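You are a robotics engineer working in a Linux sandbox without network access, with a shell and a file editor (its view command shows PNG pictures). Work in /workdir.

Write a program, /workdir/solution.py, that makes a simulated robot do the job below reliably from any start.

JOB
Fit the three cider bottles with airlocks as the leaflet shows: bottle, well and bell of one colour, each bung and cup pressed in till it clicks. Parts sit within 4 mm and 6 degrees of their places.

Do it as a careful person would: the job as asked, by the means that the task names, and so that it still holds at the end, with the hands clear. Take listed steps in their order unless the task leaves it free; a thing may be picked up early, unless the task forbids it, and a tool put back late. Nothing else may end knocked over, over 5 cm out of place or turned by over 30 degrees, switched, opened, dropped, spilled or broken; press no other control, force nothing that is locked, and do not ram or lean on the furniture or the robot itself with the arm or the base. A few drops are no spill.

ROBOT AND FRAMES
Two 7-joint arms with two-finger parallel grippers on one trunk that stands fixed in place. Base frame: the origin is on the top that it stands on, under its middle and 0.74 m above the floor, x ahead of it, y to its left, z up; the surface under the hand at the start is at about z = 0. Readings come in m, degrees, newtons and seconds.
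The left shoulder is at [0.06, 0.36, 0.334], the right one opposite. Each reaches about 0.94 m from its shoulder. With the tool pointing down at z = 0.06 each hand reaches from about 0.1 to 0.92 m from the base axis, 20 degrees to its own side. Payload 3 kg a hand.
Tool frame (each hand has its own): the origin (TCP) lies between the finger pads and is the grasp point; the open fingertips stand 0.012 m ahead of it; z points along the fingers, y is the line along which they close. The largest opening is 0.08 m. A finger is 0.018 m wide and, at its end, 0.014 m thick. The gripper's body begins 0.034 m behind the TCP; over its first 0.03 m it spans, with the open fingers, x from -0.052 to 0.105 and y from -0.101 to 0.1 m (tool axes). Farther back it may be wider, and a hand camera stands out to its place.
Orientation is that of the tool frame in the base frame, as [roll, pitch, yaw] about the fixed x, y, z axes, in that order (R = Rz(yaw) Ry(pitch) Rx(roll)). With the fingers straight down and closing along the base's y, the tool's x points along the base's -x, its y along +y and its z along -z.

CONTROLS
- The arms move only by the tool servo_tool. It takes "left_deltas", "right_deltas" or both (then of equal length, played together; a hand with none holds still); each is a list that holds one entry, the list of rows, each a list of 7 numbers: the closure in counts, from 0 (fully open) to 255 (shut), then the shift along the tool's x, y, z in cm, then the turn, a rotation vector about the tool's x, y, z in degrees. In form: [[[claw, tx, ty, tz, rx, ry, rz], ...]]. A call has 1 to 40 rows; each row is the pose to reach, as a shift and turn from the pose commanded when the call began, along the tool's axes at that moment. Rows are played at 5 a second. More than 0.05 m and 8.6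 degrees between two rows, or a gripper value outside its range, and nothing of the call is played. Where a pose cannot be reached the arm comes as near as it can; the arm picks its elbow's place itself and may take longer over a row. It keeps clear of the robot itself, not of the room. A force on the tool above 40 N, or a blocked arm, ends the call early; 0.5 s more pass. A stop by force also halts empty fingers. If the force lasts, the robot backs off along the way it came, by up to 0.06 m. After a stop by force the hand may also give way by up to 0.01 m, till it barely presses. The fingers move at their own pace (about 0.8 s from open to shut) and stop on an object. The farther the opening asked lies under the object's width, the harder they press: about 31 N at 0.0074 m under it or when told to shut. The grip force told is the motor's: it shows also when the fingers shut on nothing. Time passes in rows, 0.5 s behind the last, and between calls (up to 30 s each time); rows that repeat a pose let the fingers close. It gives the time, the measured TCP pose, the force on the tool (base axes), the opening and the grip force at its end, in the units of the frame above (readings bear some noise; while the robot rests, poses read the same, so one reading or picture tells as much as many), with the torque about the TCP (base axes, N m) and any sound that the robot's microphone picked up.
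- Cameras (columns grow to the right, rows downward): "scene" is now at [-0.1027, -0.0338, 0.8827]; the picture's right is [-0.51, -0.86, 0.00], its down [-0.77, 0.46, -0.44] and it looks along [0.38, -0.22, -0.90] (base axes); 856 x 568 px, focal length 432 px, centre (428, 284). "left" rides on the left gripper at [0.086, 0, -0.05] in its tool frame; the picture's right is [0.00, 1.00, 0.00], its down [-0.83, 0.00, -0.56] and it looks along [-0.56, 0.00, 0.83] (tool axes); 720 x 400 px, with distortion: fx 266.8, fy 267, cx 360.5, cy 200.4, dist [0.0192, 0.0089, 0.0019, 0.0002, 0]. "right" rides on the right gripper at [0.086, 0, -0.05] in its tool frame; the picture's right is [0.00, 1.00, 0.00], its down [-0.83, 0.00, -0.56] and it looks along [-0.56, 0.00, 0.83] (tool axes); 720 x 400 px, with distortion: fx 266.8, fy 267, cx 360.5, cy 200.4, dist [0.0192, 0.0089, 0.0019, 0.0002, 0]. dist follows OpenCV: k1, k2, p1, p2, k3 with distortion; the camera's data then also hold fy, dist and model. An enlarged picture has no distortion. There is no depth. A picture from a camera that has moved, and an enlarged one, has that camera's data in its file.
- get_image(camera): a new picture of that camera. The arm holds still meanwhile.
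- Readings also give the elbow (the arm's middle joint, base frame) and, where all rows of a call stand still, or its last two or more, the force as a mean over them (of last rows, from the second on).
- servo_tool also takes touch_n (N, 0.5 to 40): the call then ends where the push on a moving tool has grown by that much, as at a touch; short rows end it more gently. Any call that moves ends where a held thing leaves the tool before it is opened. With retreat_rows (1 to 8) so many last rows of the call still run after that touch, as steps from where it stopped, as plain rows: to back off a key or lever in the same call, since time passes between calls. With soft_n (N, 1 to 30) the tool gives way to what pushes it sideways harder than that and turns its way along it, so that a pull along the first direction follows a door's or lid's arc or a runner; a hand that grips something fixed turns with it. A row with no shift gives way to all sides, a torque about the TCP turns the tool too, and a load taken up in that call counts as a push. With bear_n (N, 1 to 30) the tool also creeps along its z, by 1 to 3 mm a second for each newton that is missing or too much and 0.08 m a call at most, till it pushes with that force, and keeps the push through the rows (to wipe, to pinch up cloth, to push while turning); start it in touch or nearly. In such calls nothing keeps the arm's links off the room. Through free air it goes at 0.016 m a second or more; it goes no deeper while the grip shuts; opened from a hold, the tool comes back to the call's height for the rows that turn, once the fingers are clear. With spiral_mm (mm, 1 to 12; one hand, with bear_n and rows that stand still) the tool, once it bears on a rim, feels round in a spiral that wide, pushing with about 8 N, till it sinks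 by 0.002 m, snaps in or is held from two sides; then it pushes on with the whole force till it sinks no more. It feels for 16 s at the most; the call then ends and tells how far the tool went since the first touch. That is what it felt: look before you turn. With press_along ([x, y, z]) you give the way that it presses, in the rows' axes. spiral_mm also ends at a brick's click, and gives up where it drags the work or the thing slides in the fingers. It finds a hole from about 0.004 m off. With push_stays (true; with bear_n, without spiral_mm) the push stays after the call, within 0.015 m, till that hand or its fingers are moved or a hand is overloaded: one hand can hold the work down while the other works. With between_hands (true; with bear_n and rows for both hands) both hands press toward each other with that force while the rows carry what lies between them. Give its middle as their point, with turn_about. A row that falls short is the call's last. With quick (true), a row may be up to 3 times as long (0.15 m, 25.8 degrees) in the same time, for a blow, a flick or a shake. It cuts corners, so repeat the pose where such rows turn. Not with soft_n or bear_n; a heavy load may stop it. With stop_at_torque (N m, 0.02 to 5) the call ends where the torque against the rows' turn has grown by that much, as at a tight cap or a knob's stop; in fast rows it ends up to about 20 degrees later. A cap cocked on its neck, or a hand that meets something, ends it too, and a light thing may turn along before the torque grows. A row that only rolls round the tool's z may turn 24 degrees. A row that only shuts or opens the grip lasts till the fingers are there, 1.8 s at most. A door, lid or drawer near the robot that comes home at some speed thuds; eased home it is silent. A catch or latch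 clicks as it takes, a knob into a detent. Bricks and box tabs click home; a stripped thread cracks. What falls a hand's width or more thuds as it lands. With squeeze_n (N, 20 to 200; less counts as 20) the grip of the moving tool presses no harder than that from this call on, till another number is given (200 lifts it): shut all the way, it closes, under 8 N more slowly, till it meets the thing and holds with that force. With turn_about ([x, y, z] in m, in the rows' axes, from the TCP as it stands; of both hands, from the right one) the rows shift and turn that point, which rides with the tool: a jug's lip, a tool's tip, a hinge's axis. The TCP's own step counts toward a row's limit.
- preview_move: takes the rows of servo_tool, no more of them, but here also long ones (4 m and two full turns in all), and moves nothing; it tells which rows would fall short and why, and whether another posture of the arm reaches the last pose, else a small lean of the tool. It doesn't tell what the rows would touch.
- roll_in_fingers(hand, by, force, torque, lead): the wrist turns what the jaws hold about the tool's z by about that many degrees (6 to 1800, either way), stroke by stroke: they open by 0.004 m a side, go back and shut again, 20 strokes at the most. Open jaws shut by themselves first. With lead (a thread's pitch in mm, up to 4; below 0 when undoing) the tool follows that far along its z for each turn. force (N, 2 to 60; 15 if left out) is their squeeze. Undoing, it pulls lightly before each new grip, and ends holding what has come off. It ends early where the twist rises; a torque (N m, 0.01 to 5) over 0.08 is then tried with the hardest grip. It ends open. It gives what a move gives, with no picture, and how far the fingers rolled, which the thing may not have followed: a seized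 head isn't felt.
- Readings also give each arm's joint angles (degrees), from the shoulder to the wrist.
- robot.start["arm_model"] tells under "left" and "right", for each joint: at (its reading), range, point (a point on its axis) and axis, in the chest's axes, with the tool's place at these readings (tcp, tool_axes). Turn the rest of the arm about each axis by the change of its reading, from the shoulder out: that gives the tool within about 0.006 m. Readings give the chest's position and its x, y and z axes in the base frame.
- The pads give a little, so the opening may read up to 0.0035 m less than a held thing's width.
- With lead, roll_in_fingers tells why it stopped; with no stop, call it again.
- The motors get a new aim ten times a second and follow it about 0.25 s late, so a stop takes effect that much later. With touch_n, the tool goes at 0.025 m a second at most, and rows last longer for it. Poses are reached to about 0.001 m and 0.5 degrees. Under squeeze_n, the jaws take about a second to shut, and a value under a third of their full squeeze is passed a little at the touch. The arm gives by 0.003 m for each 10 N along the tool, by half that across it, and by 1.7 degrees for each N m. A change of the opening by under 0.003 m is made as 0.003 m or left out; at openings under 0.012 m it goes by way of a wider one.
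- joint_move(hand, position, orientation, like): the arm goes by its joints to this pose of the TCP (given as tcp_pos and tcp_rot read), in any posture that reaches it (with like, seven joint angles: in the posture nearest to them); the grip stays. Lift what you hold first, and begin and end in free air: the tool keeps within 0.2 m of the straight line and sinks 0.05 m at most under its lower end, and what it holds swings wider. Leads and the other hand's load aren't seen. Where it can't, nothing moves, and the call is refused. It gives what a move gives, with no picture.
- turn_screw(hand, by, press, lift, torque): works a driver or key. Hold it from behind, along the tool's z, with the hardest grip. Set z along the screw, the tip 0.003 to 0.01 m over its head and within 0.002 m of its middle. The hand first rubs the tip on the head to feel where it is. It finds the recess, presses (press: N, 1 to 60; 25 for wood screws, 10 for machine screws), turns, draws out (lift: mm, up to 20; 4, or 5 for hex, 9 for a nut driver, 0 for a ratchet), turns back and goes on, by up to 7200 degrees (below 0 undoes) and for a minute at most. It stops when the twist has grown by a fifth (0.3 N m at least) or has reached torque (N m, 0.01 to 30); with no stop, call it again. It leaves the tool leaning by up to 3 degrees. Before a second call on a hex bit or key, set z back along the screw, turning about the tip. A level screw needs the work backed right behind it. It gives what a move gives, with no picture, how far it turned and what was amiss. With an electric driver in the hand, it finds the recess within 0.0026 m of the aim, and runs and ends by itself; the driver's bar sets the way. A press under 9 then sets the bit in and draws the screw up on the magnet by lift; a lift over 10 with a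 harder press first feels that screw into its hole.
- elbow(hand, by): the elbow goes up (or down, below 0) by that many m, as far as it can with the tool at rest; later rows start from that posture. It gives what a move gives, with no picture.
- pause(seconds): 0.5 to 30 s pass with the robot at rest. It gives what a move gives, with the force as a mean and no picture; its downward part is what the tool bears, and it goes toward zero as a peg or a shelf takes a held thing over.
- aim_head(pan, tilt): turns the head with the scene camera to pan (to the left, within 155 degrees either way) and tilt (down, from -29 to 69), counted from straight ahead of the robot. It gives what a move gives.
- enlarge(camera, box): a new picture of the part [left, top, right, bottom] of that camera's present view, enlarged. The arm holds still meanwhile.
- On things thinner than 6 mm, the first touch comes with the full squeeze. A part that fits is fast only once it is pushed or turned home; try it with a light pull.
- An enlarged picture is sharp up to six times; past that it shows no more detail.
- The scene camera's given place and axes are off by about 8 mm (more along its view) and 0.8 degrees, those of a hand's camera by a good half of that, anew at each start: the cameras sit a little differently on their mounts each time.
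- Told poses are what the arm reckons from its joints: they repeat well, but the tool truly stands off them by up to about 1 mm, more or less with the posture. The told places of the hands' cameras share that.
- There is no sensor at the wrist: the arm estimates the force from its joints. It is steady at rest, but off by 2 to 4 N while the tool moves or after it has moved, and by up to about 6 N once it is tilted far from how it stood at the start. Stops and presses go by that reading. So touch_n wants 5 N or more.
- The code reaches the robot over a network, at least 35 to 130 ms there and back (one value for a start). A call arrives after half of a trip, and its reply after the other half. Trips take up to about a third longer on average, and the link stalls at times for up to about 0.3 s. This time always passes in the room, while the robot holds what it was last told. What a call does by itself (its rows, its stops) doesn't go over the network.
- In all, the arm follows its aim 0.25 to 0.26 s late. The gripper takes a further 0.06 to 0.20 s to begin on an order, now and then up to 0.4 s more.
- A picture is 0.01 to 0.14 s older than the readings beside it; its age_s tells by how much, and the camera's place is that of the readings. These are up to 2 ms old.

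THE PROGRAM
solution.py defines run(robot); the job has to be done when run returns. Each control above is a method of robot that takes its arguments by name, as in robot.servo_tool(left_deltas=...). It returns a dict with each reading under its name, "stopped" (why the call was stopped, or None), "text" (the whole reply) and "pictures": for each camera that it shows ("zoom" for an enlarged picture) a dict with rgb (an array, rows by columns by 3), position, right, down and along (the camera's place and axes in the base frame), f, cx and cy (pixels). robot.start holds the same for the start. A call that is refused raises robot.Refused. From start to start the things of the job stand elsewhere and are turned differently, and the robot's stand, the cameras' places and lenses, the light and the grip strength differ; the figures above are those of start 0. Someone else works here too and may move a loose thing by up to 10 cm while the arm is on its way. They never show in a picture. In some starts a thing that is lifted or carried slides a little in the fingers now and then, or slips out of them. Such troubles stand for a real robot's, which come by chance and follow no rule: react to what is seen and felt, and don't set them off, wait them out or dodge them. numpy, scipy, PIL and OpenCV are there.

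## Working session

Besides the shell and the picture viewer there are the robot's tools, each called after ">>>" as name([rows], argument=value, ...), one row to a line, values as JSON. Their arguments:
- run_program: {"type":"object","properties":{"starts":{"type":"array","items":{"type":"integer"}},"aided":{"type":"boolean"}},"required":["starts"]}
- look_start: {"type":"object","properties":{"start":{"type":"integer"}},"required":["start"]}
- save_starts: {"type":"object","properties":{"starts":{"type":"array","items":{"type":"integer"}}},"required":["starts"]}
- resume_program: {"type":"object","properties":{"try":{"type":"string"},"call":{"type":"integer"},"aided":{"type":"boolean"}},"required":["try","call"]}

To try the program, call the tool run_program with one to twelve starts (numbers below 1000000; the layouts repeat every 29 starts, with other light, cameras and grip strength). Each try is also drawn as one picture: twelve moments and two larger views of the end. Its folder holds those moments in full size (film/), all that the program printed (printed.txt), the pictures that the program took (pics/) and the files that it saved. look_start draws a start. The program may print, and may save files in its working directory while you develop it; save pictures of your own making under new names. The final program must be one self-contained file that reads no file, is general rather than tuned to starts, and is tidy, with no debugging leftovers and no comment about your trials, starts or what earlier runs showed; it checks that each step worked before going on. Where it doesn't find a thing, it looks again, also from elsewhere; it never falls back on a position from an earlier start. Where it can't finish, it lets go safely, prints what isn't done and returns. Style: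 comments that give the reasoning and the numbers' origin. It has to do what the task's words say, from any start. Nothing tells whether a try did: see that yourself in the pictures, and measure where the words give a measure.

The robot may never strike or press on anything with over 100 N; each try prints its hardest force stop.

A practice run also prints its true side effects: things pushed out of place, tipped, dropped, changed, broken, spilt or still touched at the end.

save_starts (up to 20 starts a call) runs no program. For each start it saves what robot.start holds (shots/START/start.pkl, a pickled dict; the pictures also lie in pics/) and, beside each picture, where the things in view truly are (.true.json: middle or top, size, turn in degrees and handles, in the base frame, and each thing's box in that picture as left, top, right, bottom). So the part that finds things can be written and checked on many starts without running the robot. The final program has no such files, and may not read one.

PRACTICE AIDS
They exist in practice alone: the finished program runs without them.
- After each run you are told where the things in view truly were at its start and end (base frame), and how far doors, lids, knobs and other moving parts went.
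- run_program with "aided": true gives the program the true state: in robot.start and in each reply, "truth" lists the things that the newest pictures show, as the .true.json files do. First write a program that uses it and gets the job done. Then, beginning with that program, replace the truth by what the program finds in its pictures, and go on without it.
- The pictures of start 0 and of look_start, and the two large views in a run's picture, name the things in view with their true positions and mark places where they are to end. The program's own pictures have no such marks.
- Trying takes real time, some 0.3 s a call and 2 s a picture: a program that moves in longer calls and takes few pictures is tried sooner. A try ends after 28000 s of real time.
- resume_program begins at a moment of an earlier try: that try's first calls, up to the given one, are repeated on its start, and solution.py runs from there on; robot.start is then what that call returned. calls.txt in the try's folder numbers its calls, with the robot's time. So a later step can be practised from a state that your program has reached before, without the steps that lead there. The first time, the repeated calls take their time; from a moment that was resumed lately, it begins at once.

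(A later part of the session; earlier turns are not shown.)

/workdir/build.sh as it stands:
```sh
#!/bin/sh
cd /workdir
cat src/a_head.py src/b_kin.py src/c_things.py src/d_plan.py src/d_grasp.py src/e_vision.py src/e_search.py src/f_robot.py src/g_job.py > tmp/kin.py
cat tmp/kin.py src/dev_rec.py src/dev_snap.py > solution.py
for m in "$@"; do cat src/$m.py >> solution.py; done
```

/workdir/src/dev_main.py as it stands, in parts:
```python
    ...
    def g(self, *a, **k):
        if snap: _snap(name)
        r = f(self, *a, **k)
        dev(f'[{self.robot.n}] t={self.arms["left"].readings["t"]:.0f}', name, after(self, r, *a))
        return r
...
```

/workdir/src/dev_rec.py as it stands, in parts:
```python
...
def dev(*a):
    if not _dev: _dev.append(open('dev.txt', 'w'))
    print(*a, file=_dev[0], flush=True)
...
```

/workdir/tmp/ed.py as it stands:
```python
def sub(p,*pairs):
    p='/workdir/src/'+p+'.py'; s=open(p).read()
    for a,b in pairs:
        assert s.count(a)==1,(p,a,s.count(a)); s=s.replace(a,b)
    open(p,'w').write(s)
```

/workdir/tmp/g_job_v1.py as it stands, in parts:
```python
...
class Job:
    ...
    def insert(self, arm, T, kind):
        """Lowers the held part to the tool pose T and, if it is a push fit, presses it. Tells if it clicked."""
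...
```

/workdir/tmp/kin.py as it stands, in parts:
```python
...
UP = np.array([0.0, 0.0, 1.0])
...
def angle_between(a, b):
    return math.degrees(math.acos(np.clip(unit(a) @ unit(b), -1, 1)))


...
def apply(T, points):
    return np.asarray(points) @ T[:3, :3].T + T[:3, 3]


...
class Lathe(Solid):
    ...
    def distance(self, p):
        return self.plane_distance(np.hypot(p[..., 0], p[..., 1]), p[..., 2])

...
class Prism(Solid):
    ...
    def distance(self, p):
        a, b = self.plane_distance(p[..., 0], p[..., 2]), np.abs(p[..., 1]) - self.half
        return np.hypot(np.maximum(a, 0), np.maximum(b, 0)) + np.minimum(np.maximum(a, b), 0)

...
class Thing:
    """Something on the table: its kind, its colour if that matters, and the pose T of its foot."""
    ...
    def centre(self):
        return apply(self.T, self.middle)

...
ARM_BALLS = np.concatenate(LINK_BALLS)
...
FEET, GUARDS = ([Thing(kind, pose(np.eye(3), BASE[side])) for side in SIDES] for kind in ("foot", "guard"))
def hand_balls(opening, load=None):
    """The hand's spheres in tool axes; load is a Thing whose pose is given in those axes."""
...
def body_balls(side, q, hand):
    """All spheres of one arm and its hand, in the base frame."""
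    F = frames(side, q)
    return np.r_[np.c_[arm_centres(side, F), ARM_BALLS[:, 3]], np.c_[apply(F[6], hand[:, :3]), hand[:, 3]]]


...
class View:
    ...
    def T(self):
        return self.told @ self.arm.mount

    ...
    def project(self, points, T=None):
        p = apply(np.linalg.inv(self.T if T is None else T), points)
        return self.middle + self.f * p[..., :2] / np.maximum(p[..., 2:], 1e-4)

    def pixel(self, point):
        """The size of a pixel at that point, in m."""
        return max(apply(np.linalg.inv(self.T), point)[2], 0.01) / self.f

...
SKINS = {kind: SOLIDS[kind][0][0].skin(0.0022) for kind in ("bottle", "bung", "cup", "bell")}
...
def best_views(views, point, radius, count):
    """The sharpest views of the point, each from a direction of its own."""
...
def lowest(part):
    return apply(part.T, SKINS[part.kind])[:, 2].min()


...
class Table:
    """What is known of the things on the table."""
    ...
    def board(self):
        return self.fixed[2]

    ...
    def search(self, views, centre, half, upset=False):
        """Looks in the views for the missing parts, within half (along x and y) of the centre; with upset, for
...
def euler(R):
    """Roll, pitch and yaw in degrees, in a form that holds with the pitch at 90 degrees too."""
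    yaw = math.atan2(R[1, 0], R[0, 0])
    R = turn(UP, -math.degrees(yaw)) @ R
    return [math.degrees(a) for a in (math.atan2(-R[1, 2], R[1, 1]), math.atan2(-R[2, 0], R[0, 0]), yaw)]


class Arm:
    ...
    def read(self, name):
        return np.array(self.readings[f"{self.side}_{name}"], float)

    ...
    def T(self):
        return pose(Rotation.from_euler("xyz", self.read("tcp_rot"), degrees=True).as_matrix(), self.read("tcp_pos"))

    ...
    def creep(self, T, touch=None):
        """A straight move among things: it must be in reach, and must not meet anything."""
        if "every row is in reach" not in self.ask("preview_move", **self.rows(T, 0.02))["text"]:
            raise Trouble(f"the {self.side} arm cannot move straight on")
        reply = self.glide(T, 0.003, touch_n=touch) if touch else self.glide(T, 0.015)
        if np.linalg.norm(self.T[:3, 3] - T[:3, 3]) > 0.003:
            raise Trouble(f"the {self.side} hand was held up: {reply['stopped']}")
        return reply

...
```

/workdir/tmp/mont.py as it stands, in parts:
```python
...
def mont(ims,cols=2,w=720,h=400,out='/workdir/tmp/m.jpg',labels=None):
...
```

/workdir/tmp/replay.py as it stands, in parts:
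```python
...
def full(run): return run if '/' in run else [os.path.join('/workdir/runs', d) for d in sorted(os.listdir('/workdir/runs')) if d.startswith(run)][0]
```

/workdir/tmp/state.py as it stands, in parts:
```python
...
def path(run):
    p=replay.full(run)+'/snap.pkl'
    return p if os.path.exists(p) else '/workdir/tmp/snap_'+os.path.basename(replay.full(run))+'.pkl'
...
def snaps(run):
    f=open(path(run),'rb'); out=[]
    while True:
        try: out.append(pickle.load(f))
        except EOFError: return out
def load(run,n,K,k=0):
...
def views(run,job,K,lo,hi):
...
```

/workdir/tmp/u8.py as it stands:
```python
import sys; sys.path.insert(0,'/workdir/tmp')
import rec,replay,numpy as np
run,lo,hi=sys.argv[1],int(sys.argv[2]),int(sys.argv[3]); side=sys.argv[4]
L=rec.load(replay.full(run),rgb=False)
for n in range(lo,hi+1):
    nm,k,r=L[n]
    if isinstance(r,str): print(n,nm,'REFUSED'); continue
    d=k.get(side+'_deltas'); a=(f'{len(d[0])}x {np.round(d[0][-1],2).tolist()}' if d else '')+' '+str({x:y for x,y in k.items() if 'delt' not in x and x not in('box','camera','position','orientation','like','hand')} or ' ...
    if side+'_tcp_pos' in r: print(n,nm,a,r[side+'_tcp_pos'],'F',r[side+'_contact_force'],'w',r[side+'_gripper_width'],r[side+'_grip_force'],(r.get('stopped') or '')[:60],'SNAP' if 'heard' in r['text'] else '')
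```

View /workdir/tmp/m.jpg

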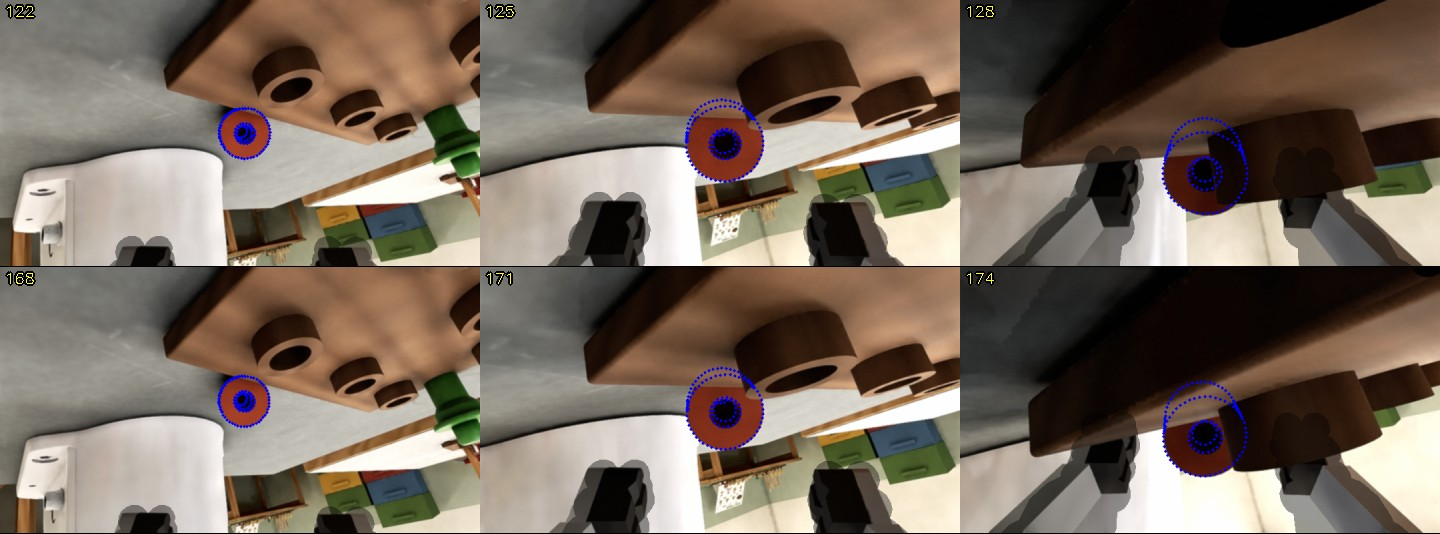

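```bash
cd /workdir; grep -E "MOVE|TROUBLE|DROP|hunt|held|proud|press_home" runs/027_start301/dev.txt | cut -c1-170 | grep -v "hunt missing \[\]" | sed -n '22,90p'
```

```text
[432] MOVE bung at [ 0.185 -0.354  0.014] tilt 65 -> [0.41  0.379 0.047] left cost 34.8 slant 30 h 43.9 cpu 90
TROUBLE the bung is no longer where it was [ 0.1845 -0.3529  0.0141]
[463] MOVE bung at [ 0.183 -0.355  0.014] tilt 65 -> [0.41  0.379 0.047] left cost 38.2 slant 30 h 43.9 cpu 95
TROUBLE the bung is no longer where it was [ 0.1845 -0.3535  0.0141]
[508] MOVE bung at [ 0.183 -0.355  0.014] tilt 65 -> [0.41  0.379 0.047] left cost 40.8 slant 30 h 43.9 cpu 100
TROUBLE the bung is no longer where it was [ 0.1848 -0.3529  0.014 ]
[552] MOVE bung at [ 0.183 -0.355  0.014] tilt 65 -> [0.41  0.379 0.047] left cost 43.8 slant 30 h 43.9 cpu 106
TROUBLE the bung is no longer where it was [ 0.1848 -0.3528  0.014 ]
[597] MOVE bung at [ 0.183 -0.355  0.014] tilt 65 -> [0.41  0.379 0.047] left cost 46.8 slant 30 h 43.9 cpu 112
TROUBLE the bung is no longer where it was [ 0.1849 -0.353   0.014 ]
[643] MOVE bung at [ 0.183 -0.355  0.014] tilt 65 -> [0.41  0.379 0.047] left cost 49.8 slant 30 h 43.9 cpu 117
TROUBLE the bung is no longer where it was [ 0.1849 -0.353   0.0141]
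[689] MOVE bung at [ 0.183 -0.355  0.014] tilt 65 -> [0.41  0.379 0.047] left cost 52.8 slant 30 h 43.9 cpu 123
TROUBLE the bung is no longer where it was [ 0.1849 -0.3528  0.014 ]
[735] MOVE bung at [ 0.183 -0.355  0.014] tilt 65 -> [0.41  0.379 0.047] left cost 55.7 slant 30 h 43.9 cpu 128
TROUBLE the left hand was held up: stopped in row 2 (left hand): the force on the tool changed by as much as was asked; the commanded pose now lies on the row's line, as 
[764] MOVE bung at [ 0.183 -0.354  0.014] tilt 65 -> [0.412 0.38  0.047] left cost 58.7 slant 38 h 44.0 cpu 132
TROUBLE the fingers did not close on the bung as they should None
[780] MOVE bung at [ 0.182 -0.354  0.014] tilt 65 -> [0.409 0.376 0.047] left cost 9.8 slant -15 h 43.2 cpu 136
TROUBLE the bung lies otherwise than planned for None
[791] MOVE bung at [ 0.184 -0.354  0.014] tilt 65 -> [0.408 0.383 0.047] right cost 12.0 slant -15 h 43.2 cpu 140
TROUBLE the right hand was held up: stopped in row 12 (right hand): the force on the tool changed by as much as was asked; the commanded pose now lies on the row's line, 
[818] MOVE bung at [ 0.183 -0.354  0.014] tilt 65 -> [0.41  0.379 0.047] left cost 61.7 slant 30 h 43.9 cpu 144
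TROUBLE the fingers did not close on the bung as they should None
[852] MOVE bung at [ 0.185 -0.355  0.014] tilt 65 -> [0.41  0.379 0.047] left cost 64.6 slant 30 h 43.9 cpu 148
TROUBLE the bung lies otherwise than planned for None
[861] MOVE green bottle at [0.31  0.198 0.084] tilt 0 -> green left cost 0.5 slant 15 h 156.0 cpu 164
DROP bottle
TROUBLE the green bottle has slipped from the fingers [0.3115 0.1631 0.1176]
[887] MOVE green bottle at [0.306 0.231 0.028] tilt 90 -> green left cost 7.0 slant 75 h 55.0 cpu 189
[905] t=1203 held sup 0.88 slant 74 h 55.1 y 0.1/-0.00 w 0.0564 g 37.4 err [ 0.4 -2.3 -0.4] tilt 90.6/92
[912] t=1212 held sup 0.86 slant 75 h 55.0 y 0.2/-0.01 w 0.0564 g 36.8 err [ 0.6 -0.5 -2.5] tilt 0.9/1
[915] t=1214 held sup 0.85 slant 74 h 54.7 y 0.4/-0.01 w 0.0564 g 37.8 err [ 0.1 -0.8 -1.8] tilt 0.6/0
[921] t=1222 proud bottle green -0.1 sup 0.67 err [ 2.1  1.4 -0.1] tilt 0.0/0
[921] MOVE red bottle at [0.111 0.067 0.083] tilt 0 -> red left cost 0.8 slant 30 h 156.0 cpu 191
[937] t=1239 held sup 0.71 slant 30 h 155.9 y -0.5/0.00 w 0.0290 g 38.2 err [-0.1  0.4 -1.2] tilt 0.7/1
[943] t=1246 held sup 0.68 slant 30 h 156.1 y 0.4/-0.01 w 0.0286 g 37.9 err [-0.8 -0.4 -0.9] tilt 1.0/0
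[946] t=1247 held sup 0.67 slant 30 h 155.7 y -0.2/0.00 w 0.0286 g 38.3 err [-0.3 -0.2  0.3] tilt 0.6/1
DROP at seat bottle
TROUBLE the red bottle has slipped from the fingers [ 0.2694 -0.1513  0.1358]
[962] MOVE red bottle at [ 0.288 -0.132  0.1  ] tilt 0 -> red left cost 0.4 slant 0 h 156.0 cpu 227
TROUBLE the red bottle is no longer where it was [ 0.2881 -0.1317  0.1   ]
[989] MOVE red bottle at [ 0.269 -0.148  0.1  ] tilt 0 -> red left cost 0.7 slant 0 h 156.0 cpu 255
[1015] t=1380 held sup 0.66 slant 1 h 156.0 y 0.0/-0.00 w 0.0290 g 38.0 err [-0.8  1.9  0.6] tilt 0.3/0
[1017] t=1382 held sup 0.67 slant 1 h 156.4 y 0.2/-0.00 w 0.0290 g 38.0 err [0.1 2.  0.2] tilt 0.2/0
[1020] t=1384 held sup 0.66 slant 0 h 156.4 y 0.4/-0.00 w 0.0290 g 38.0 err [0.1 2.1 0.4] tilt 0.4/0
[1026] t=1392 proud bottle red -0.0 sup 0.70 err [-0.3  1.9  0. ] tilt 0.0/0
[1026] MOVE yellow bottle at [0.223 0.328 0.084] tilt 0 -> yellow left cost 1.6 slant 45 h 156.0 cpu 258
[1042] t=1407 held sup 0.71 slant 44 h 155.7 y 0.1/0.00 w 0.0283 g 38.3 err [ 0.2 -0.   0.8] tilt 0.9/0
[1049] t=1415 held sup 0.66 slant 45 h 155.7 y -0.1/0.00 w 0.0283 g 38.2 err [ 1.5 -1.1  1.1] tilt 1.3/1
[1052] t=1416 held sup 0.66 slant 45 h 155.6 y 0.0/-0.00 w 0.0283 g 37.9 err [ 1.2 -0.7  0.9] tilt 0.4/0
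[1058] t=1424 proud bottle yellow 0.0 sup 0.72 err [0.9 0.2 0. ] tilt 0.1/0
[1058] MOVE bung at [ 0.343 -0.063  0.016] tilt 0 -> red left cost 3.0 slant -30 h 30.0 cpu 261
[1076] t=1446 held sup 0.59 slant -30 h 30.5 y -1.1/0.02 w 0.0221 g 37.9 err [ 2.9 -0.9  0.3] tilt 1.6/3
[1081] t=1451 held sup 0.51 slant -30 h 30.3 y -0.8/0.02 w 0.0221 g 38.2 err [2.3 0.5 0.8] tilt 0.2/2
[1084] t=1453 held sup 0.51 slant -30 h 30.3 y -0.9/0.02 w 0.0221 g 37.8 err [ 2.3 -0.3  0.4] tilt 0.2/2
[1095] t=1463 proud bung red 0.5 sup 0.79 err [ 0.3  0.4 -0.5] tilt 0.6/2
[1095] MOVE bung at [ 0.318 -0.235  0.015] tilt 90 -> green right cost 4.4 slant 75 h 26.5 cpu 264
[1124] t=1500 held sup 0.55 slant 75 h 27.6 y 2.1/0.02 w 0.0217 g 38.2 err [-2.7 -1.1  1.4] tilt 90.3/90
[1138] t=1516 held sup 0.60 slant 76 h 27.8 y 0.6/0.01 w 0.0217 g 37.8 err [0.1 0.7 0.9] tilt 0.7/1
[1141] t=1518 held sup 0.74 slant 75 h 27.4 y 0.6/0.01 w 0.0278 g 37.9 err [0.5 0.9 1.4] tilt 0.3/1
DROP at seat bung
TROUBLE the bung has slipped from the fingers [0.2693 0.0513 0.206 ]
```

```bash
cd /workdir; python3 tmp/u8.py 027_start301 770 780 left | cut -c1-190; python3 tmp/u8.py 027_start301 812 818 right | cut -c1-190; python3 tmp/u8.py 027_start301 845 852 left | cut -c1-190; python3 - <<'EOF'
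import sys; sys.path.insert(0,'tmp')
import kin as K, state, numpy as np, mont, cv2
from kin import *
np.set_printoptions(precision=3,suppress=True)
run='027_start301'
j=state.load(run,109,K,1); t=j.table; b=[p for p in t.loose if p.kind=='bung' and abs(p.centre[1]+.355)<.02][0]
print(b.centre,b.axis,t.board.T[:3,3],euler(t.board.T[:3,:3]),t.board.distance(apply(b.T,SKINS['bung'])).min())
V=state.views(run,j,K,30,62)
V=best_views(V,b.centre,.03,2); ims=[]
for v in V:
    u=v.project(b.centre).astype(int); r=int(.13/v.pixel(b.centre)); im=cv2.copyMakeBorder((v.rgb[:,:,::-1]*255).astype(np.uint8),r,r,r,r,0); ims.append(im[u[1]:u[1]+2*r,u[0]:u[0]+2*r])
mont.mont(ims,2,500,500)
EOF
```

```text
772 servo_tool 12x [99.0, -0.03, 0.05, 3.48, 0.1, -0.16, 1.0] {'touch_n': 8} [0.2019, -0.3325, 0.0291] F [2.2, 2.7, -0.6] w 0.0493 0.0  
775 servo_tool 1x [99.0, -0.15, 0.05, 0.14, 2.88, -0.34, 1.46] {'touch_n': 8} [0.201, -0.3346, 0.0289] F [3.4, 2.4, -1.3] w 0.0493 0.1  
776 servo_tool 5x [99.0, 0.21, -0.03, 0.4, 0.0, 0.0, -0.0] {'touch_n': 6} [0.2011, -0.3348, 0.0286] F [2.2, 2.8, 1.6] w 0.0493 0.0 stopped in row 4 (left hand): the force on the tool changed
777 servo_tool 1x [99.0, -0.01, 0.0, -0.03, 0.0, -0.0, 0.0]  [0.2001, -0.3347, 0.0287] F [2.8, 2.0, 0.3] w 0.0493 0.1  
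778 servo_tool 1x [164, 0, 0, 0, 0, 0, 0]  [0.2004, -0.3347, 0.0292] F [3.5, 1.5, 2.1] w 0.0286 0.3  
779 servo_tool 1x [99, 0, 0, 0, 0, 0, 0]  [0.2002, -0.3342, 0.0287] F [4.2, 2.1, 0.6] w 0.0486 0.0  
780 servo_tool 4x [99.0, 0.02, 0.03, -9.0, -0.0, 0.0, 0.0]  [0.2272, -0.3007, 0.1086] F [3.4, 0.4, -1.1] w 0.0486 0.1  
814 servo_tool 4x [99.0, 0.05, 0.17, 5.55, -0.15, 0.15, -1.16]  [0.216, -0.3093, 0.0469] F [0.4, 0.2, 2.3] w 0.049 0.0  
817 servo_tool 12x [99.0, -0.04, -0.04, 3.52, 0.22, -0.09, -0.17] {'touch_n': 8} [0.2029, -0.3271, 0.0282] F [0.5, -0.1, 3.0] w 0.049 0.1 stopped in row 12 (right hand): the force on the too
818 servo_tool 4x [99.0, 0.01, -0.03, -8.43, 0.0, 0.0, -0.0]  [0.2408, -0.2746, 0.0822] F [0.4, -0.6, 1.5] w 0.049 0.1  
847 servo_tool 2x [99.0, -0.15, -0.22, 0.17, -7.98, 1.31, 0.5] {'touch_n': 8} [0.1989, -0.3317, 0.0263] F [2.1, 1.5, 0.2] w 0.0486 0.1  
848 servo_tool 5x [99.0, 0.25, -0.1, 0.36, 0.0, 0.0, -0.0] {'touch_n': 6} [0.1995, -0.3319, 0.0247] F [2.5, 0.9, 1.9] w 0.0486 0.2 stopped in row 5 (left hand): the force on the tool changed
849 servo_tool 1x [99.0, -0.02, 0.01, -0.02, -0.0, 0.0, -0.0]  [0.1985, -0.3325, 0.0248] F [2.3, 0.4, 0.0] w 0.0486 0.0  
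850 servo_tool 1x [164, 0, 0, 0, 0, 0, 0]  [0.1997, -0.3334, 0.0268] F [3.2, 0.1, 3.1] w 0.029 0.8  
851 servo_tool 1x [99, 0, 0, 0, 0, 0, 0]  [0.1982, -0.3328, 0.0245] F [2.7, 1.5, 0.9] w 0.0489 0.1  
852 servo_tool 4x [99.0, -0.01, 0.04, -9.23, -0.0, -0.0, -0.0]  [0.2159, -0.2809, 0.0985] F [2.6, 1.4, -1.2] w 0.0489 0.1  
snapshot 109 move
[ 0.184 -0.355  0.014] [0.519 0.743 0.423] [ 0.322 -0.388 -0.   ] [-0.0016412088101628397, -0.019082675931835553, 4.189888108629284] -0.0010000000000000148
```

View /workdir/tmp/m.jpg

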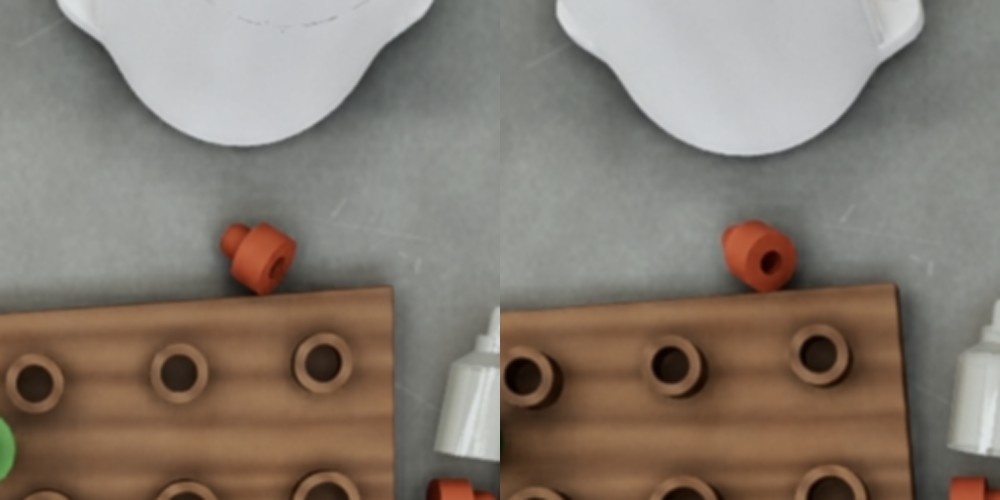

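```bash
cd /workdir; cat src/p10.py; ls runs | grep -E "^02[2-5]"; head -c 2500 runs/022_start146/printed.txt; ls tmp/t2[2-9].py tmp/t3*.py; grep -l "022" tmp/*.py
```

```text
def run(robot):
    import json
    job = Job(robot); rng = np.random.default_rng(1); out = open('probe.jsonl', 'w')
    def rows(arm, Ts):
        r = []
        for T in Ts:
            D = np.linalg.inv(arm.T) @ T
            r.append([arm.claw] + np.r_[D[:3, 3] * 100, Rotation.from_matrix(D[:3, :3]).as_rotvec(degrees=True)].tolist())
        return {f'{arm.side}_deltas': [r]}
    for side, base, n in (('left', 'right', 260), ('right', 'right', 200), ('left', 'post', 100)):
        arm = job.arms[side]; job.use(arm)
        c = BASE[base] if base in BASE else np.zeros(3)
        home = pose(turn(UP, 180) @ turn([1, 0, 0], 180), c + [0.3, 0.1 if side == 'left' else 0, 0.36])
        i, cost, (q,) = job.scope(arm).reach(home[None]); job.go(arm, q[np.argmin(cost)])
        for opening in (0.08, 0.035):
            arm.grip(opening); k = 0
            body = FEET[base] if base in BASE else POST
            while k < n // 2:
                az = rng.uniform(-30, 110) if side == 'left' and base == 'right' else rng.uniform(-110, 110)
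                out_ = turn(UP, az) @ [1, 0, 0]
                p = c + out_ * rng.uniform(0.07, 0.2) + UP * (rng.uniform(0.012, 0.04) if rng.random() < 0.7 else rng.uniform(0.04, 0.17))
                R = turn(np.cross(UP, turn(UP, rng.normal(0, 45)) @ out_), rng.uniform(0, 70)) @ turn(UP, rng.uniform(0, 360)) @ turn([1, 0, 0], 180)
                T = pose(R, p); hand = hand_balls(opening); pts = apply(T, hand[:, :3])
                gap = (body.distance(pts) - hand[:, 3]).min()
                if not -0.005 < gap < 0.04 or (pts[:, 2] - hand[:, 3]).min() < 0: continue
                S = Scope(side, [], Balls([(0, 0, 9, 0.01)]))
                if not np.isfinite(posture_cost(postures(side, T, np.arange(-200, 115, 9.0)))).any(): continue
                try: text = robot.preview_move(**rows(arm, [shifted(T, 0.13 * out_ + 0.1 * UP), shifted(T, 0.08 * out_), T]))['text']
                except robot.Refused as e: text = 'REFUSED ' + str(e)
                k += 1
                out.write(json.dumps(dict(side=side, base=base, w=opening, T=T.tolist(), gap=gap, q=arm.q.tolist(), qo=job.other(arm).q.tolist(), text=text)) + '\n'); out.flush()
022_start146
023_start150
024_start150
025_start150
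tmp/t22.py
tmp/t23.py
tmp/t24.py
tmp/t25.py
tmp/t26.py
tmp/t27.py
tmp/t28.py
tmp/t29.py
tmp/t3.py
tmp/t30.py
tmp/t31.py
tmp/t32.py
tmp/t33.py
tmp/t34.py
tmp/t35.py
tmp/kin.py
tmp/t28.py
tmp/t5.py
```

```bash
cd /workdir; ls runs/022_start146; cat > tmp/w4.py <<'EOF'
import sys,json,collections; sys.path.insert(0,'/workdir/tmp')
import kin as K, numpy as np, re
from kin import *
D=[json.loads(l) for l in open('/workdir/runs/022_start146/probe.jsonl')]
D=[d for d in D if d['base']=='right']
print(collections.Counter(re.sub(r'[\d.]+','#',d['text'])[:110] for d in D).most_common(8))
groups={'palm':list(range(9)),'palm2':list(range(9,14)),'flange':[14,15,16],'box':[17,18,19,20],'cam':[21],'stalk':[22,23]}
rows=[]
for d in D:
    T=np.array(d['T']); h=hand_balls(d['w']); g=GUARDS[1].distance(apply(T,h[:,:3]))-h[:,3]
    G={k:g[v].min() for k,v in groups.items()}; G['finger']=g[24:].min()
    ok='every row is in reach' in d['text']; rows.append((ok,G,d['text'],d['side']))
for k in list(groups)+['finger']:
    sel=[(round(G[k]*1000),ok) for ok,G,t,s in rows if all(G[o]>G[k]+.004 and G[o]>-0.002 for o in G if o!=k and not (k.startswith('palm') and o.startswith('palm')) and not (k=='cam' and o=='stalk')) and (ok or 'itself' in t or 'own' in t or 'robot' in t)]
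    print(k,'ok',sorted(g for g,o in sel if o)[:14],'\n   no',sorted([g for g,o in sel if not o])[::-1][:14])
EOF
python3 tmp/w4.py
```

```text
calls.txt
film
film.png
pics
printed.txt
probe.jsonl
solution.py
[('every row is in reach', 117), ("left hand would fall short: row # (row #: the arm would meet the robot's body; short by # m and # degrees; no ", 62), ('right hand would fall short: row # (row #: joint # at its end (# is at the shoulder); short by # m and # degre', 43), ("right hand would fall short: row # (row #: the arm would meet the robot's body; short by # m and # degrees; no", 39), ('left hand would fall short: row #, #, # (row #: the arm would meet the other arm; short by # m and # degrees; ', 38), ("left hand would fall short: row #, #, # (row #: the arm would meet the robot's body; short by # m and # degree", 32), ('right hand would fall short: row #, #, # (row #: joint #, # at its end (# is at the shoulder); short by # m an', 21), ("right hand would fall short: row #, #, # (row #: the arm would meet the robot's body; short by # m and # degre", 20)]
palm ok [-15, -12, -9, -6, -4, -4, -4, -3, 0, 1, 1, 2, 2, 3] 
   no [19, 16, 14, 12, 11, 10, 10, 10, 10, 6, 4, 3, 2, 0]
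palm2 ok [-13, -6, -3, -1, 1, 1, 2, 2, 2, 2, 2, 3, 3, 3] 
   no [21, 16, 15, 11, 11, 9, 9, 9, 7, 4, 2, 2, 2, 1]
flange ok [-9, 11] 
   no []
box ok [-2, 3, 5, 9, 13, 21, 24] 
   no [-3, -4, -10, -10]
cam ok [-24, -19, -14, -14, -14, -13, -8, -7, -6, -1, 1, 2, 3, 4] 
   no [13, 13, 11, 9, 4, 4, 4, -3, -6, -14, -14, -16, -17, -18]
stalk ok [] 
   no []
finger ok [-18, -15, -15, -7, -6, -5, -3, 0, 0, 0, 2, 2, 4, 5] 
   no [28, 14, 7, 5, -1, -6, -6, -6, -7, -8, -10, -10, -14, -21]
```

```bash
cd /workdir; grep -E "MOVE|TROUBLE|DROP|hunt|proud|press_home|passed its|leant" runs/027_start303/dev.txt | cut -c1-165 | awk '/DROP at seat cup/{f=1} f' | uniq -c | head -64 | cut -c6-
```

```text
 1 DROP at seat cup
 1 TROUBLE the cup has slipped from the fingers [ 0.2708 -0.1004  0.2461]
 1 [841] t=971 hunt missing [] cpu 167
 1 [841] MOVE cup at [ 0.368 -0.21   0.043] tilt 34 -> green left cost 1.1 slant 60 h 52.0 cpu 169
 1 TROUBLE the cup is no longer where it was [ 0.3681 -0.2102  0.0425]
 1 [950] t=1097 hunt missing [] cpu 197
 1 [950] MOVE cup at [ 0.463 -0.119  0.02 ] tilt 91 -> red right cost 2.7 slant -90 h 45.0 cpu 199
 1 [975] servo_tool ['heard: snap', 'stopped in row 2 (right hand): the force on the tool passed its limit at 60 N (the readings are from after the stop)']
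 1 TROUBLE the right hand was held up: stopped in row 2 (right hand): the force on the tool passed its limit at 60 N (the readings are from after the stop); the command
 2 TROUBLE the right hand was held up: None None
 1 TROUBLE no way is found for the right arm None
 1 TROUBLE the right hand was held up: None None
 1 TROUBLE no way is found for the right arm None
 1 TROUBLE the cup meets something before it is down None
 1 TROUBLE the cup had to be left where it was [ 0.4614 -0.1199  0.0394]
 1 [1027] t=1184 hunt missing [] cpu 203
 1 [1027] MOVE cup at [ 0.478 -0.125  0.026] tilt 62 -> red right cost 1.9 slant -60 h 52.0 cpu 204
 1 [1063] t=1222 proud cup red None sup 0.18 err [ 36.  -17.3 -10.8] tilt 0.3/15
 1 [1072] t=1232 proud cup red None sup 0.31 err [ 36.  -17.3 -10.8] tilt 0.3/15
 1 [1077] t=1237 proud cup red None sup 0.14 err [ 36.  -17.3 -10.8] tilt 0.3/15
 1 [1083] t=1242 proud cup red None sup 0.10 err [ 36.  -17.3 -10.8] tilt 0.3/15
 1 TROUBLE the cup does not sit on its seat [ 0.272  -0.1023  0.2172]
 1 [1087] t=1245 hunt missing [] cpu 208
 1 [1087] MOVE cup at [0.199 0.033 0.036] tilt 29 -> red left cost 5.4 slant 60 h 61.5 cpu 210
 1 TROUBLE no way is found for the left arm None
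 1 [1095] MOVE cup at [0.199 0.033 0.036] tilt 29 -> green left cost 5.9 slant -45 h 66.0 cpu 217
 1 TROUBLE the cup is no longer where it was [0.1994 0.0325 0.0361]
 1 [1251] t=1432 proud cup green None sup 0.22 err [-0.1 99.9 -0.5] tilt 0.0/0
 1 [1257] t=1437 proud cup green None sup 0.08 err [-0.1 99.9 -0.5] tilt 0.0/0
 1 [1263] t=1442 proud cup green None sup 0.10 err [-0.1 99.9 -0.5] tilt 0.0/0
 1 TROUBLE the cup does not sit on its seat [0.2699 0.0989 0.2245]
 1 [1269] t=1449 proud cup red None sup 0.27 err [ 36.1 -16.6  -3.5] tilt 0.0/15
 1 [1284] t=1466 proud cup red None sup 0.13 err [ 36.1 -16.6  -3.5] tilt 0.0/15
 1 [1290] t=1472 proud cup red None sup 0.11 err [ 36.1 -16.6  -3.5] tilt 0.0/15
 1 TROUBLE the cup does not sit on its seat [ 0.2721 -0.1016  0.2245]
 1 [1290] t=1472 hunt missing [('cup', None)] cpu 246
 1 [1290] MOVE cup at [ 0.356 -0.017  0.038] tilt 180 -> [0.482 0.399 0.021] left cost 2.7 slant 135 h 12.0 cpu 251
 1 TROUBLE the cup is no longer where it was [ 0.3564 -0.017   0.0385]
 1 [1321] t=1512 hunt missing [] cpu 254
 1 [1321] MOVE cup at [ 0.189 -0.135  0.036] tilt 28 -> green left cost 2.6 slant 45 h 59.0 cpu 258
 1 TROUBLE the cup is no longer where it was [ 0.1895 -0.1346  0.0363]
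 4 TROUBLE no way is found for the left arm None
 1 [1454] t=1691 proud cup green None sup 0.22 err [-0.1 99.9 -0.5] tilt 0.0/0
 1 [1460] t=1696 proud cup green None sup 0.08 err [-0.1 99.9 -0.5] tilt 0.0/0
 1 [1466] t=1702 proud cup green None sup 0.10 err [-0.1 99.9 -0.5] tilt 0.0/0
 1 TROUBLE the cup does not sit on its seat [0.2699 0.0989 0.2245]
 1 [1472] t=1708 proud cup red None sup 0.27 err [   2.1 -100.6   -0.5] tilt 0.0/0
 1 [1487] t=1726 proud cup red None sup 0.09 err [   2.1 -100.6   -0.5] tilt 0.0/0
 1 [1493] t=1731 proud cup red None sup 0.13 err [   2.1 -100.6   -0.5] tilt 0.0/0
 1 TROUBLE the cup does not sit on its seat [ 0.2721 -0.1016  0.2245]
 1 [1493] t=1731 hunt missing [('cup', None)] cpu 315
 1 [1493] MOVE cup at [ 0.166 -0.051  0.046] tilt 33 -> green right cost 2.8 slant -30 h 73.0 cpu 315
 1 TROUBLE the cup lies otherwise than planned for None
 1 [1503] MOVE cup at [ 0.158 -0.043  0.031] tilt 106 -> [0.435 0.371 0.027] left cost 7.1 slant -90 h 12.0 cpu 323
 1 TROUBLE the cup lies otherwise than planned for None
 1 [1528] MOVE cup at [ 0.157 -0.042  0.023] tilt 84 -> [0.321 0.281 0.027] left cost 6.7 slant -75 h 39.3 cpu 328
 1 [1558] MOVE cup at [0.32  0.274 0.022] tilt 83 -> green left cost 0.7 slant -30 h 52.0 cpu 330
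 1 TROUBLE the left hand was held up: None None
 1 [1597] MOVE cup at [0.318 0.282 0.022] tilt 81 -> green left cost 0.7 slant -30 h 52.0 cpu 332
 1 TROUBLE the left hand was held up: None None
 5 TROUBLE no way is found for the left arm None
 1 [1633] MOVE cup at [0.318 0.283 0.022] tilt 81 -> green left cost 1.3 slant 60 h 52.0 cpu 335
 1 TROUBLE the left hand was held up: None None
 1 [1677] MOVE cup at [0.32  0.277 0.02 ] tilt 82 -> green left cost 1.1 slant -60 h 52.0 cpu 337
```

```bash
cd /workdir; grep -E "MOVE|TROUBLE|DROP|proud|press_home|passed its|leant" runs/027_start292/dev.txt | cut -c1-165 | awk '/DROP at seat cup/{f=1} f' | uniq -c | head -40 | cut -c6-
```

```text
 1 DROP at seat cup
 1 TROUBLE the cup has slipped from the fingers [0.2718 0.35   0.2457]
 1 [745] MOVE cup at [0.306 0.445 0.037] tilt 27 -> green left cost 0.6 slant 60 h 52.0 cpu 125
 1 TROUBLE the cup is no longer where it was [0.3058 0.445  0.0373]
 1 [756] MOVE cup at [0.521 0.033 0.019] tilt 90 -> green left cost 3.9 slant 75 h 39.3 cpu 127
 1 [802] t=988 proud cup green None sup 0.14 err [11.2  0.3 -9. ] tilt 0.5/5
 1 [811] t=998 proud cup green None sup 0.21 err [11.2  0.3 -9. ] tilt 0.5/5
 1 [815] t=1002 proud cup green None sup 0.23 err [11.2  0.3 -9. ] tilt 0.5/5
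 1 [821] t=1007 proud cup green None sup 0.20 err [11.2  0.3 -9. ] tilt 0.5/5
 1 TROUBLE the cup does not sit on its seat [0.2762 0.3503 0.218 ]
 1 [836] MOVE cup at [0.501 0.226 0.053] tilt 177 -> [0.372 0.537 0.021] left cost 3.3 slant 135 h 12.0 cpu 143
 1 TROUBLE the cup is no longer where it was [0.5014 0.2255 0.0532]
 1 [857] MOVE cup at [0.503 0.237 0.019] tilt 90 -> [0.354 0.505 0.027] left cost 7.3 slant 105 h 53.2 cpu 154
 1 [884] MOVE cup at [0.35  0.518 0.019] tilt 90 -> green left cost 1.9 slant 105 h 52.0 cpu 157
 1 [908] servo_tool ['stopped in row 2 (left hand): the force on the tool passed its limit at 47 N (the readings are from after the stop)']
 1 TROUBLE the left hand was held up: stopped in row 2 (left hand): the force on the tool passed its limit at 47 N (the readings are from after the stop); the commanded
 1 [922] MOVE cup at [0.352 0.514 0.019] tilt 90 -> green left cost 1.5 slant 105 h 52.0 cpu 160
 1 [947] servo_tool ['stopped in row 2 (left hand): the force on the tool passed its limit at 60 N (the readings are from after the stop)']
 1 TROUBLE the cup has slipped from the fingers [0.2717 0.3473 0.2796]
 1 [1049] MOVE cup at [0.019 0.486 0.037] tilt 32 -> green left cost 4.0 slant -60 h 45.0 cpu 189
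 1 TROUBLE the cup is no longer where it was [0.0185 0.4859 0.0371]
 1 TROUBLE no way is found to take a cup [0.1884 0.3125 0.0348]
 1 [1203] t=1506 proud cup green 0.8 sup 0.68 err [-0.6 -1.1  0.3] tilt 0.3/0
 1 [1234] t=1544 press_home False
 1 [1250] t=1563 proud cup green 1.3 sup 0.68 err [-1.  -0.8  0.8] tilt 0.1/0
 1 TROUBLE no way is found to take a cup [0.0336 0.4755 0.0187]
 1 [1259] MOVE cup at [0.032 0.476 0.026] tilt 94 -> red left cost 4.7 slant -45 h 69.5 cpu 281
 1 TROUBLE the cup lies otherwise than planned for None
 1 TROUBLE no way is found to take a cup [0.0332 0.4782 0.019 ]
 1 [1284] MOVE cup at [0.019 0.489 0.034] tilt 24 -> red left cost 5.1 slant -60 h 52.0 cpu 300
 1 TROUBLE no way is found for the left arm None
 1 [1285] MOVE cup at [0.019 0.489 0.034] tilt 24 -> [0.35  0.519 0.022] left cost 4.6 slant 75 h 38.0 cpu 304
 1 TROUBLE the cup is no longer where it was [0.0187 0.4886 0.0344]
 1 TROUBLE no way is found to take a cup [0.0337 0.4782 0.0192]
 1 [1316] MOVE cup at [0.032 0.475 0.025] tilt 94 -> red left cost 6.7 slant 60 h 75.5 cpu 311
 1 TROUBLE the left arm cannot move straight on None
 1 [1333] MOVE cup at [0.031 0.48  0.019] tilt 90 -> [0.381 0.544 0.025] left cost 9.9 slant -45 h 76.5 cpu 316
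 1 TROUBLE the left arm cannot move straight on None
 1 [1351] MOVE cup at [0.033 0.479 0.019] tilt 90 -> [0.381 0.544 0.025] left cost 13.1 slant -45 h 76.5 cpu 320
 1 TROUBLE the left arm cannot move straight on None
```

```bash
cd /workdir; awk '/^\[1558\] MOVE/{f=1} f' runs/027_start303/dev.txt | head -24 | cut -c1-220;  python3 tmp/u8.py 027_start303 1578 1590 left | cut -c1-190
```

```text
[1558] MOVE cup at [0.32  0.274 0.022] tilt 83 -> green left cost 0.7 slant -30 h 52.0 cpu 330
[1564] t=1823 relocate cup err [1.1 0.4 2.4] tilt 81.7/82 sup 0.55
[1567] t=1824 relocate cup err [1.1 0.5 3.5] tilt 86.1/82 sup 0.61
[1567] t=1824 relocate cup err [0.7 0.2 1.9] tilt 82.6/82 sup 0.55
[1570] t=1828 relocate cup err [ 0.4 -0.2  1.9] tilt 82.7/82 sup 0.55
[1570] t=1828 relocate cup err [0.9 0.3 3.4] tilt 85.4/82 sup 0.57
[1573] t=1832 held sup 0.49 slant -31 h 52.3 y -0.1/0.00 w 0.0370 g 26.8 err [1.1 0.8 3.2] tilt 83.3/82
[1580] t=1839 held sup 0.51 slant -33 h 52.5 y -0.3/0.00 w 0.0370 g 26.9 err [2.5 3.2 1.1] tilt 2.3/1
TROUBLE the left hand was held up: None None
[1591] t=1850 held sup 0.43 slant -30 h 51.8 y -0.7/0.00 w 0.0369 g 27.6 err [0.9 0.7 2.6] tilt 87.1/86
[1594] servo_tool ['stopped in row 8 (left hand): TOUCH']
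[1597] t=1857 relocate cup err [1.8 1.  2.1] tilt 81.2/82 sup 0.60
[1597] MOVE cup at [0.318 0.282 0.022] tilt 81 -> green left cost 0.7 slant -30 h 52.0 cpu 332
[1600] t=1860 relocate cup err [1.6 0.9 2.3] tilt 81.6/82 sup 0.55
[1603] t=1861 relocate cup err [1.5 0.8 3.2] tilt 86.1/82 sup 0.60
[1603] t=1861 relocate cup err [1.1 0.5 1.3] tilt 82.1/82 sup 0.56
[1606] t=1865 relocate cup err [0.8 0.5 1.7] tilt 82.5/82 sup 0.52
[1606] t=1865 relocate cup err [1.  0.6 2. ] tilt 83.1/82 sup 0.57
[1609] t=1868 held sup 0.42 slant -31 h 52.0 y 0.4/-0.01 w 0.0370 g 27.0 err [ 0.5 -0.1  2.5] tilt 83.2/83
[1616] t=1876 held sup 0.52 slant -31 h 52.6 y 0.1/-0.01 w 0.0370 g 26.9 err [1.8 2.5 0.3] tilt 0.3/1
TROUBLE the left hand was held up: None None
TROUBLE no way is found for the left arm None
TROUBLE no way is found for the left arm None
TROUBLE no way is found for the left arm None
1578 joint_move   [0.3451, 0.1253, 0.2919] F [1.6, -1.0, -1.2] w 0.037 27.0  
1579 joint_move   [0.2707, 0.1, 0.2856] F [0.8, -1.3, 0.5] w 0.037 26.9  
1582 servo_tool 2x [255.0, 1.01, -0.16, 1.68, -0.13, -2.3, 0.08]  [0.2714, 0.1014, 0.2736] F [-1.0, -0.5, 19.1] w 0.0369 26.9  
1583 servo_tool 3x [255.0, -2.21, 0.03, -3.34, 0.0, -0.0, 0.0]  [0.2697, 0.1014, 0.3063] F [-0.1, -1.3, -0.3] w 0.0369 27.2  
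1584 joint_move   [0.3455, 0.1281, 0.3191] F [-2.1, -0.2, -0.4] w 0.0369 26.0  
1585 joint_move   [0.4184, 0.1761, 0.3273] F [0.8, -1.1, -1.5] w 0.0369 26.2  
1586 joint_move   [0.484, 0.2426, 0.3321] F [0.5, -1.3, -1.4] w 0.0369 26.8  
1587 joint_move   [0.5366, 0.3276, 0.3331] F [-0.8, -0.9, -1.9] w 0.0369 26.7  
1588 joint_move   [0.4883, 0.3164, 0.2275] F [-0.2, 0.2, -0.4] w 0.0369 26.6  
1589 joint_move   [0.4166, 0.304, 0.1443] F [-1.3, 0.8, -0.1] w 0.0369 27.0  
1590 joint_move   [0.3317, 0.2912, 0.0895] F [-1.0, -1.4, 0.2] w 0.0369 27.6  
```

```bash
cd /workdir; python3 - <<'EOF'
import sys; sys.path.insert(0,'tmp')
import kin as K, state, numpy as np, mont, cv2, rec, replay
from kin import *
np.set_printoptions(precision=3,suppress=True)
run='027_start303'
j=state.load(run,1582,K); t=j.table; a=j.arms['left']
print([(k,v.T[:3,3].round(4).tolist()) for k,v in t.seated.items()]); print(a.T, a.q)
B=body_balls('left',a.q,hand_balls(a.opening))
for th in t.parts+t.fixed[:3]:
    d=th.distance(B[:,:3])-B[:,3]
    if d.min()<.02: print(th,d.min().round(4),d.argmin()-len(ARM_BALLS))
L=rec.load(replay.full(run),rgb=False); print([(x['name'],x.get('middle')) for x in L[1580][2]['truth']])
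V=state.views(run,j,K,1580,1580)
mont.mont([(v.rgb[:,:,::-1]*255).astype(np.uint8) for v in V],1)
EOF
```

```text
snapshot 1582 the left hand was held up: None
[(('bottle', 'yellow'), [0.2715, -0.0031, 0.016]), (('bottle', 'red'), [0.2709, -0.0983, 0.0161]), (('bottle', 'green'), [0.2693, 0.0981, 0.016]), (('bung', 'yellow'), [0.2723, -0.0016, 0.1676]), (('bung', 'red'), [0.2727, -0.1009, 0.1712]), (('bung', 'green'), [0.2689, 0.1007, 0.1683]), (('cup', 'yellow'), [0.2728, -0.0021, 0.185])]
[[ 0.592  0.708 -0.385  0.271]
 [ 0.588 -0.706 -0.395  0.101]
 [-0.552  0.007 -0.834  0.274]
 [ 0.     0.     0.     1.   ]] [  19.6  -31.7   15.1  158.9   44.5   68.  -126.3]
[('green cider bottle', None), ('green airlock bell', None), ('yellow cider bottle', None), ('yellow airlock bell', None), ('red cider bottle', None), ('red airlock bell', None), ('rubber bung', None), ('airlock cup', None), ('rubber bung', None), ('airlock cup', None), ('rubber bung', None), ('airlock cup', None), ('leaflet', None)]
```

View /workdir/tmp/m.jpg

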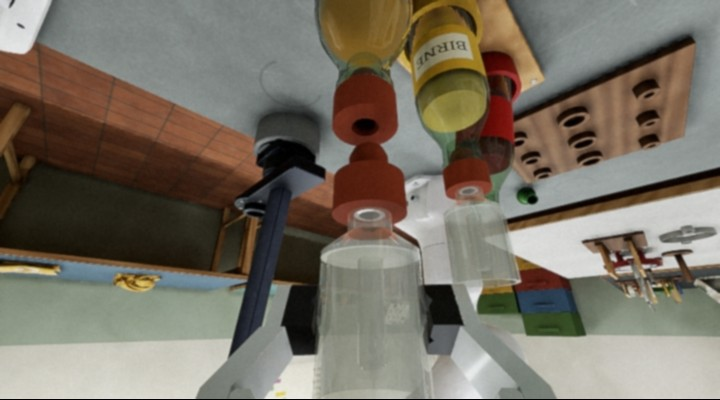

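```bash
cd /workdir; cat > tmp/e5.py <<'EOF'
import sys; sys.path.insert(0,'/workdir/tmp')
from ed import sub
sub('e_search',('''def colour_match(part, views, hiders):''','''def steady(part, things):
    """Whether the part could stay as it is: its weight lies over the points at which it touches the table or the
    things. The bounds allow for the 3 to 8 mm by which a fit from afar may be off."""
    skin = apply(part.T, SKINS[part.kind])
    gap = np.min([skin[:, 2]] + [thing.distance(skin) for thing in things
                                 if thing.distance(part.centre[None])[0] < part.radius + 0.01], 0)
    if abs(gap.min()) > 0.009:
        return False
    support = cv2.convexHull(np.float32(1000 * skin[gap < max(gap.min(), 0) + 0.004, :2]))
    return cv2.pointPolygonTest(support, (1000 * skin.mean(0)[:2]).tolist(), True) > -6


def colour_match(part, views, hiders):'''))
EOF
python3 tmp/e5.py; ./build.sh dev_main; cat > tmp/w5.py <<'EOF'
import sys,glob,pickle,re; sys.path.insert(0,'/workdir/tmp')
import kin as K, state, numpy as np, rec, io, contextlib
from kin import *
n=bad=0
def check(name,t):
    global n,bad
    for p in t.loose:
        n+=1
        if not steady(p,t.fixed+[o for o in t.parts if o is not p]): bad+=1; print(name,p,p.centre.round(3),round(angle_between(p.axis,UP)),round(lowest(p),4))
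for f in sorted(glob.glob('/workdir/tmp/things_*.pkl')):
    P=[K.Thing(*a) for a in pickle.load(open(f,'rb'))]; t=K.Table(P[0],('red','yellow','green'),P[1],P[2]); t.loose=P[3:]; check(f[-16:-4],t)
for r in ['026_start%d'%s for s in(290,291,294,295,297,298,299,300)]+['027_start%d'%s for s in(292,293,296,301,302,303)]:
    with contextlib.redirect_stdout(io.StringIO()): j=state.load(r,0,K)
    check(r,j.table)
print(n,bad)
for r,ns in (('027_start292',(745,836,1049,1259,1284)),('027_start293',(229,368,950,964)),('027_start301',(887,962)),('027_start303',(841,1087,1290,1321,1493))):
    for m in ns:
        S=[x for x in state.snaps(r) if x['n']>=m]; k=[x['tag'] for x in S].index('move')
        with contextlib.redirect_stdout(io.StringIO()): j=state.load(r,m,K,k)
        c=np.array(re.search(r'^\[%d\] MOVE .*? at \[(.*?)\]'%m,open(f'/workdir/runs/{r}/dev.txt').read(),re.M).group(1).split(),float)
        t=j.table; p=min(t.loose,key=lambda p:np.linalg.norm(p.centre-c)); print(r,m,p,round(angle_between(p.axis,UP)),steady(p,t.fixed+[o for o in t.parts if o is not p]))
EOF
python3 tmp/w5.py
```

```text
359 0
027_start292 745 cup 27 False
027_start292 836 cup 177 False
027_start292 1049 cup 32 False
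027_start292 1259 cup 94 True
027_start292 1284 cup 24 False
027_start293 229 green bottle 90 True
027_start293 368 red bottle 55 True
027_start293 950 cup 49 False
027_start293 964 cup 9 True
027_start301 887 green bottle 90 True
027_start301 962 red bottle 0 True
027_start303 841 cup 34 False
027_start303 1087 cup 29 False
027_start303 1290 cup 180 True
027_start303 1321 cup 28 False
027_start303 1493 cup 33 False
```

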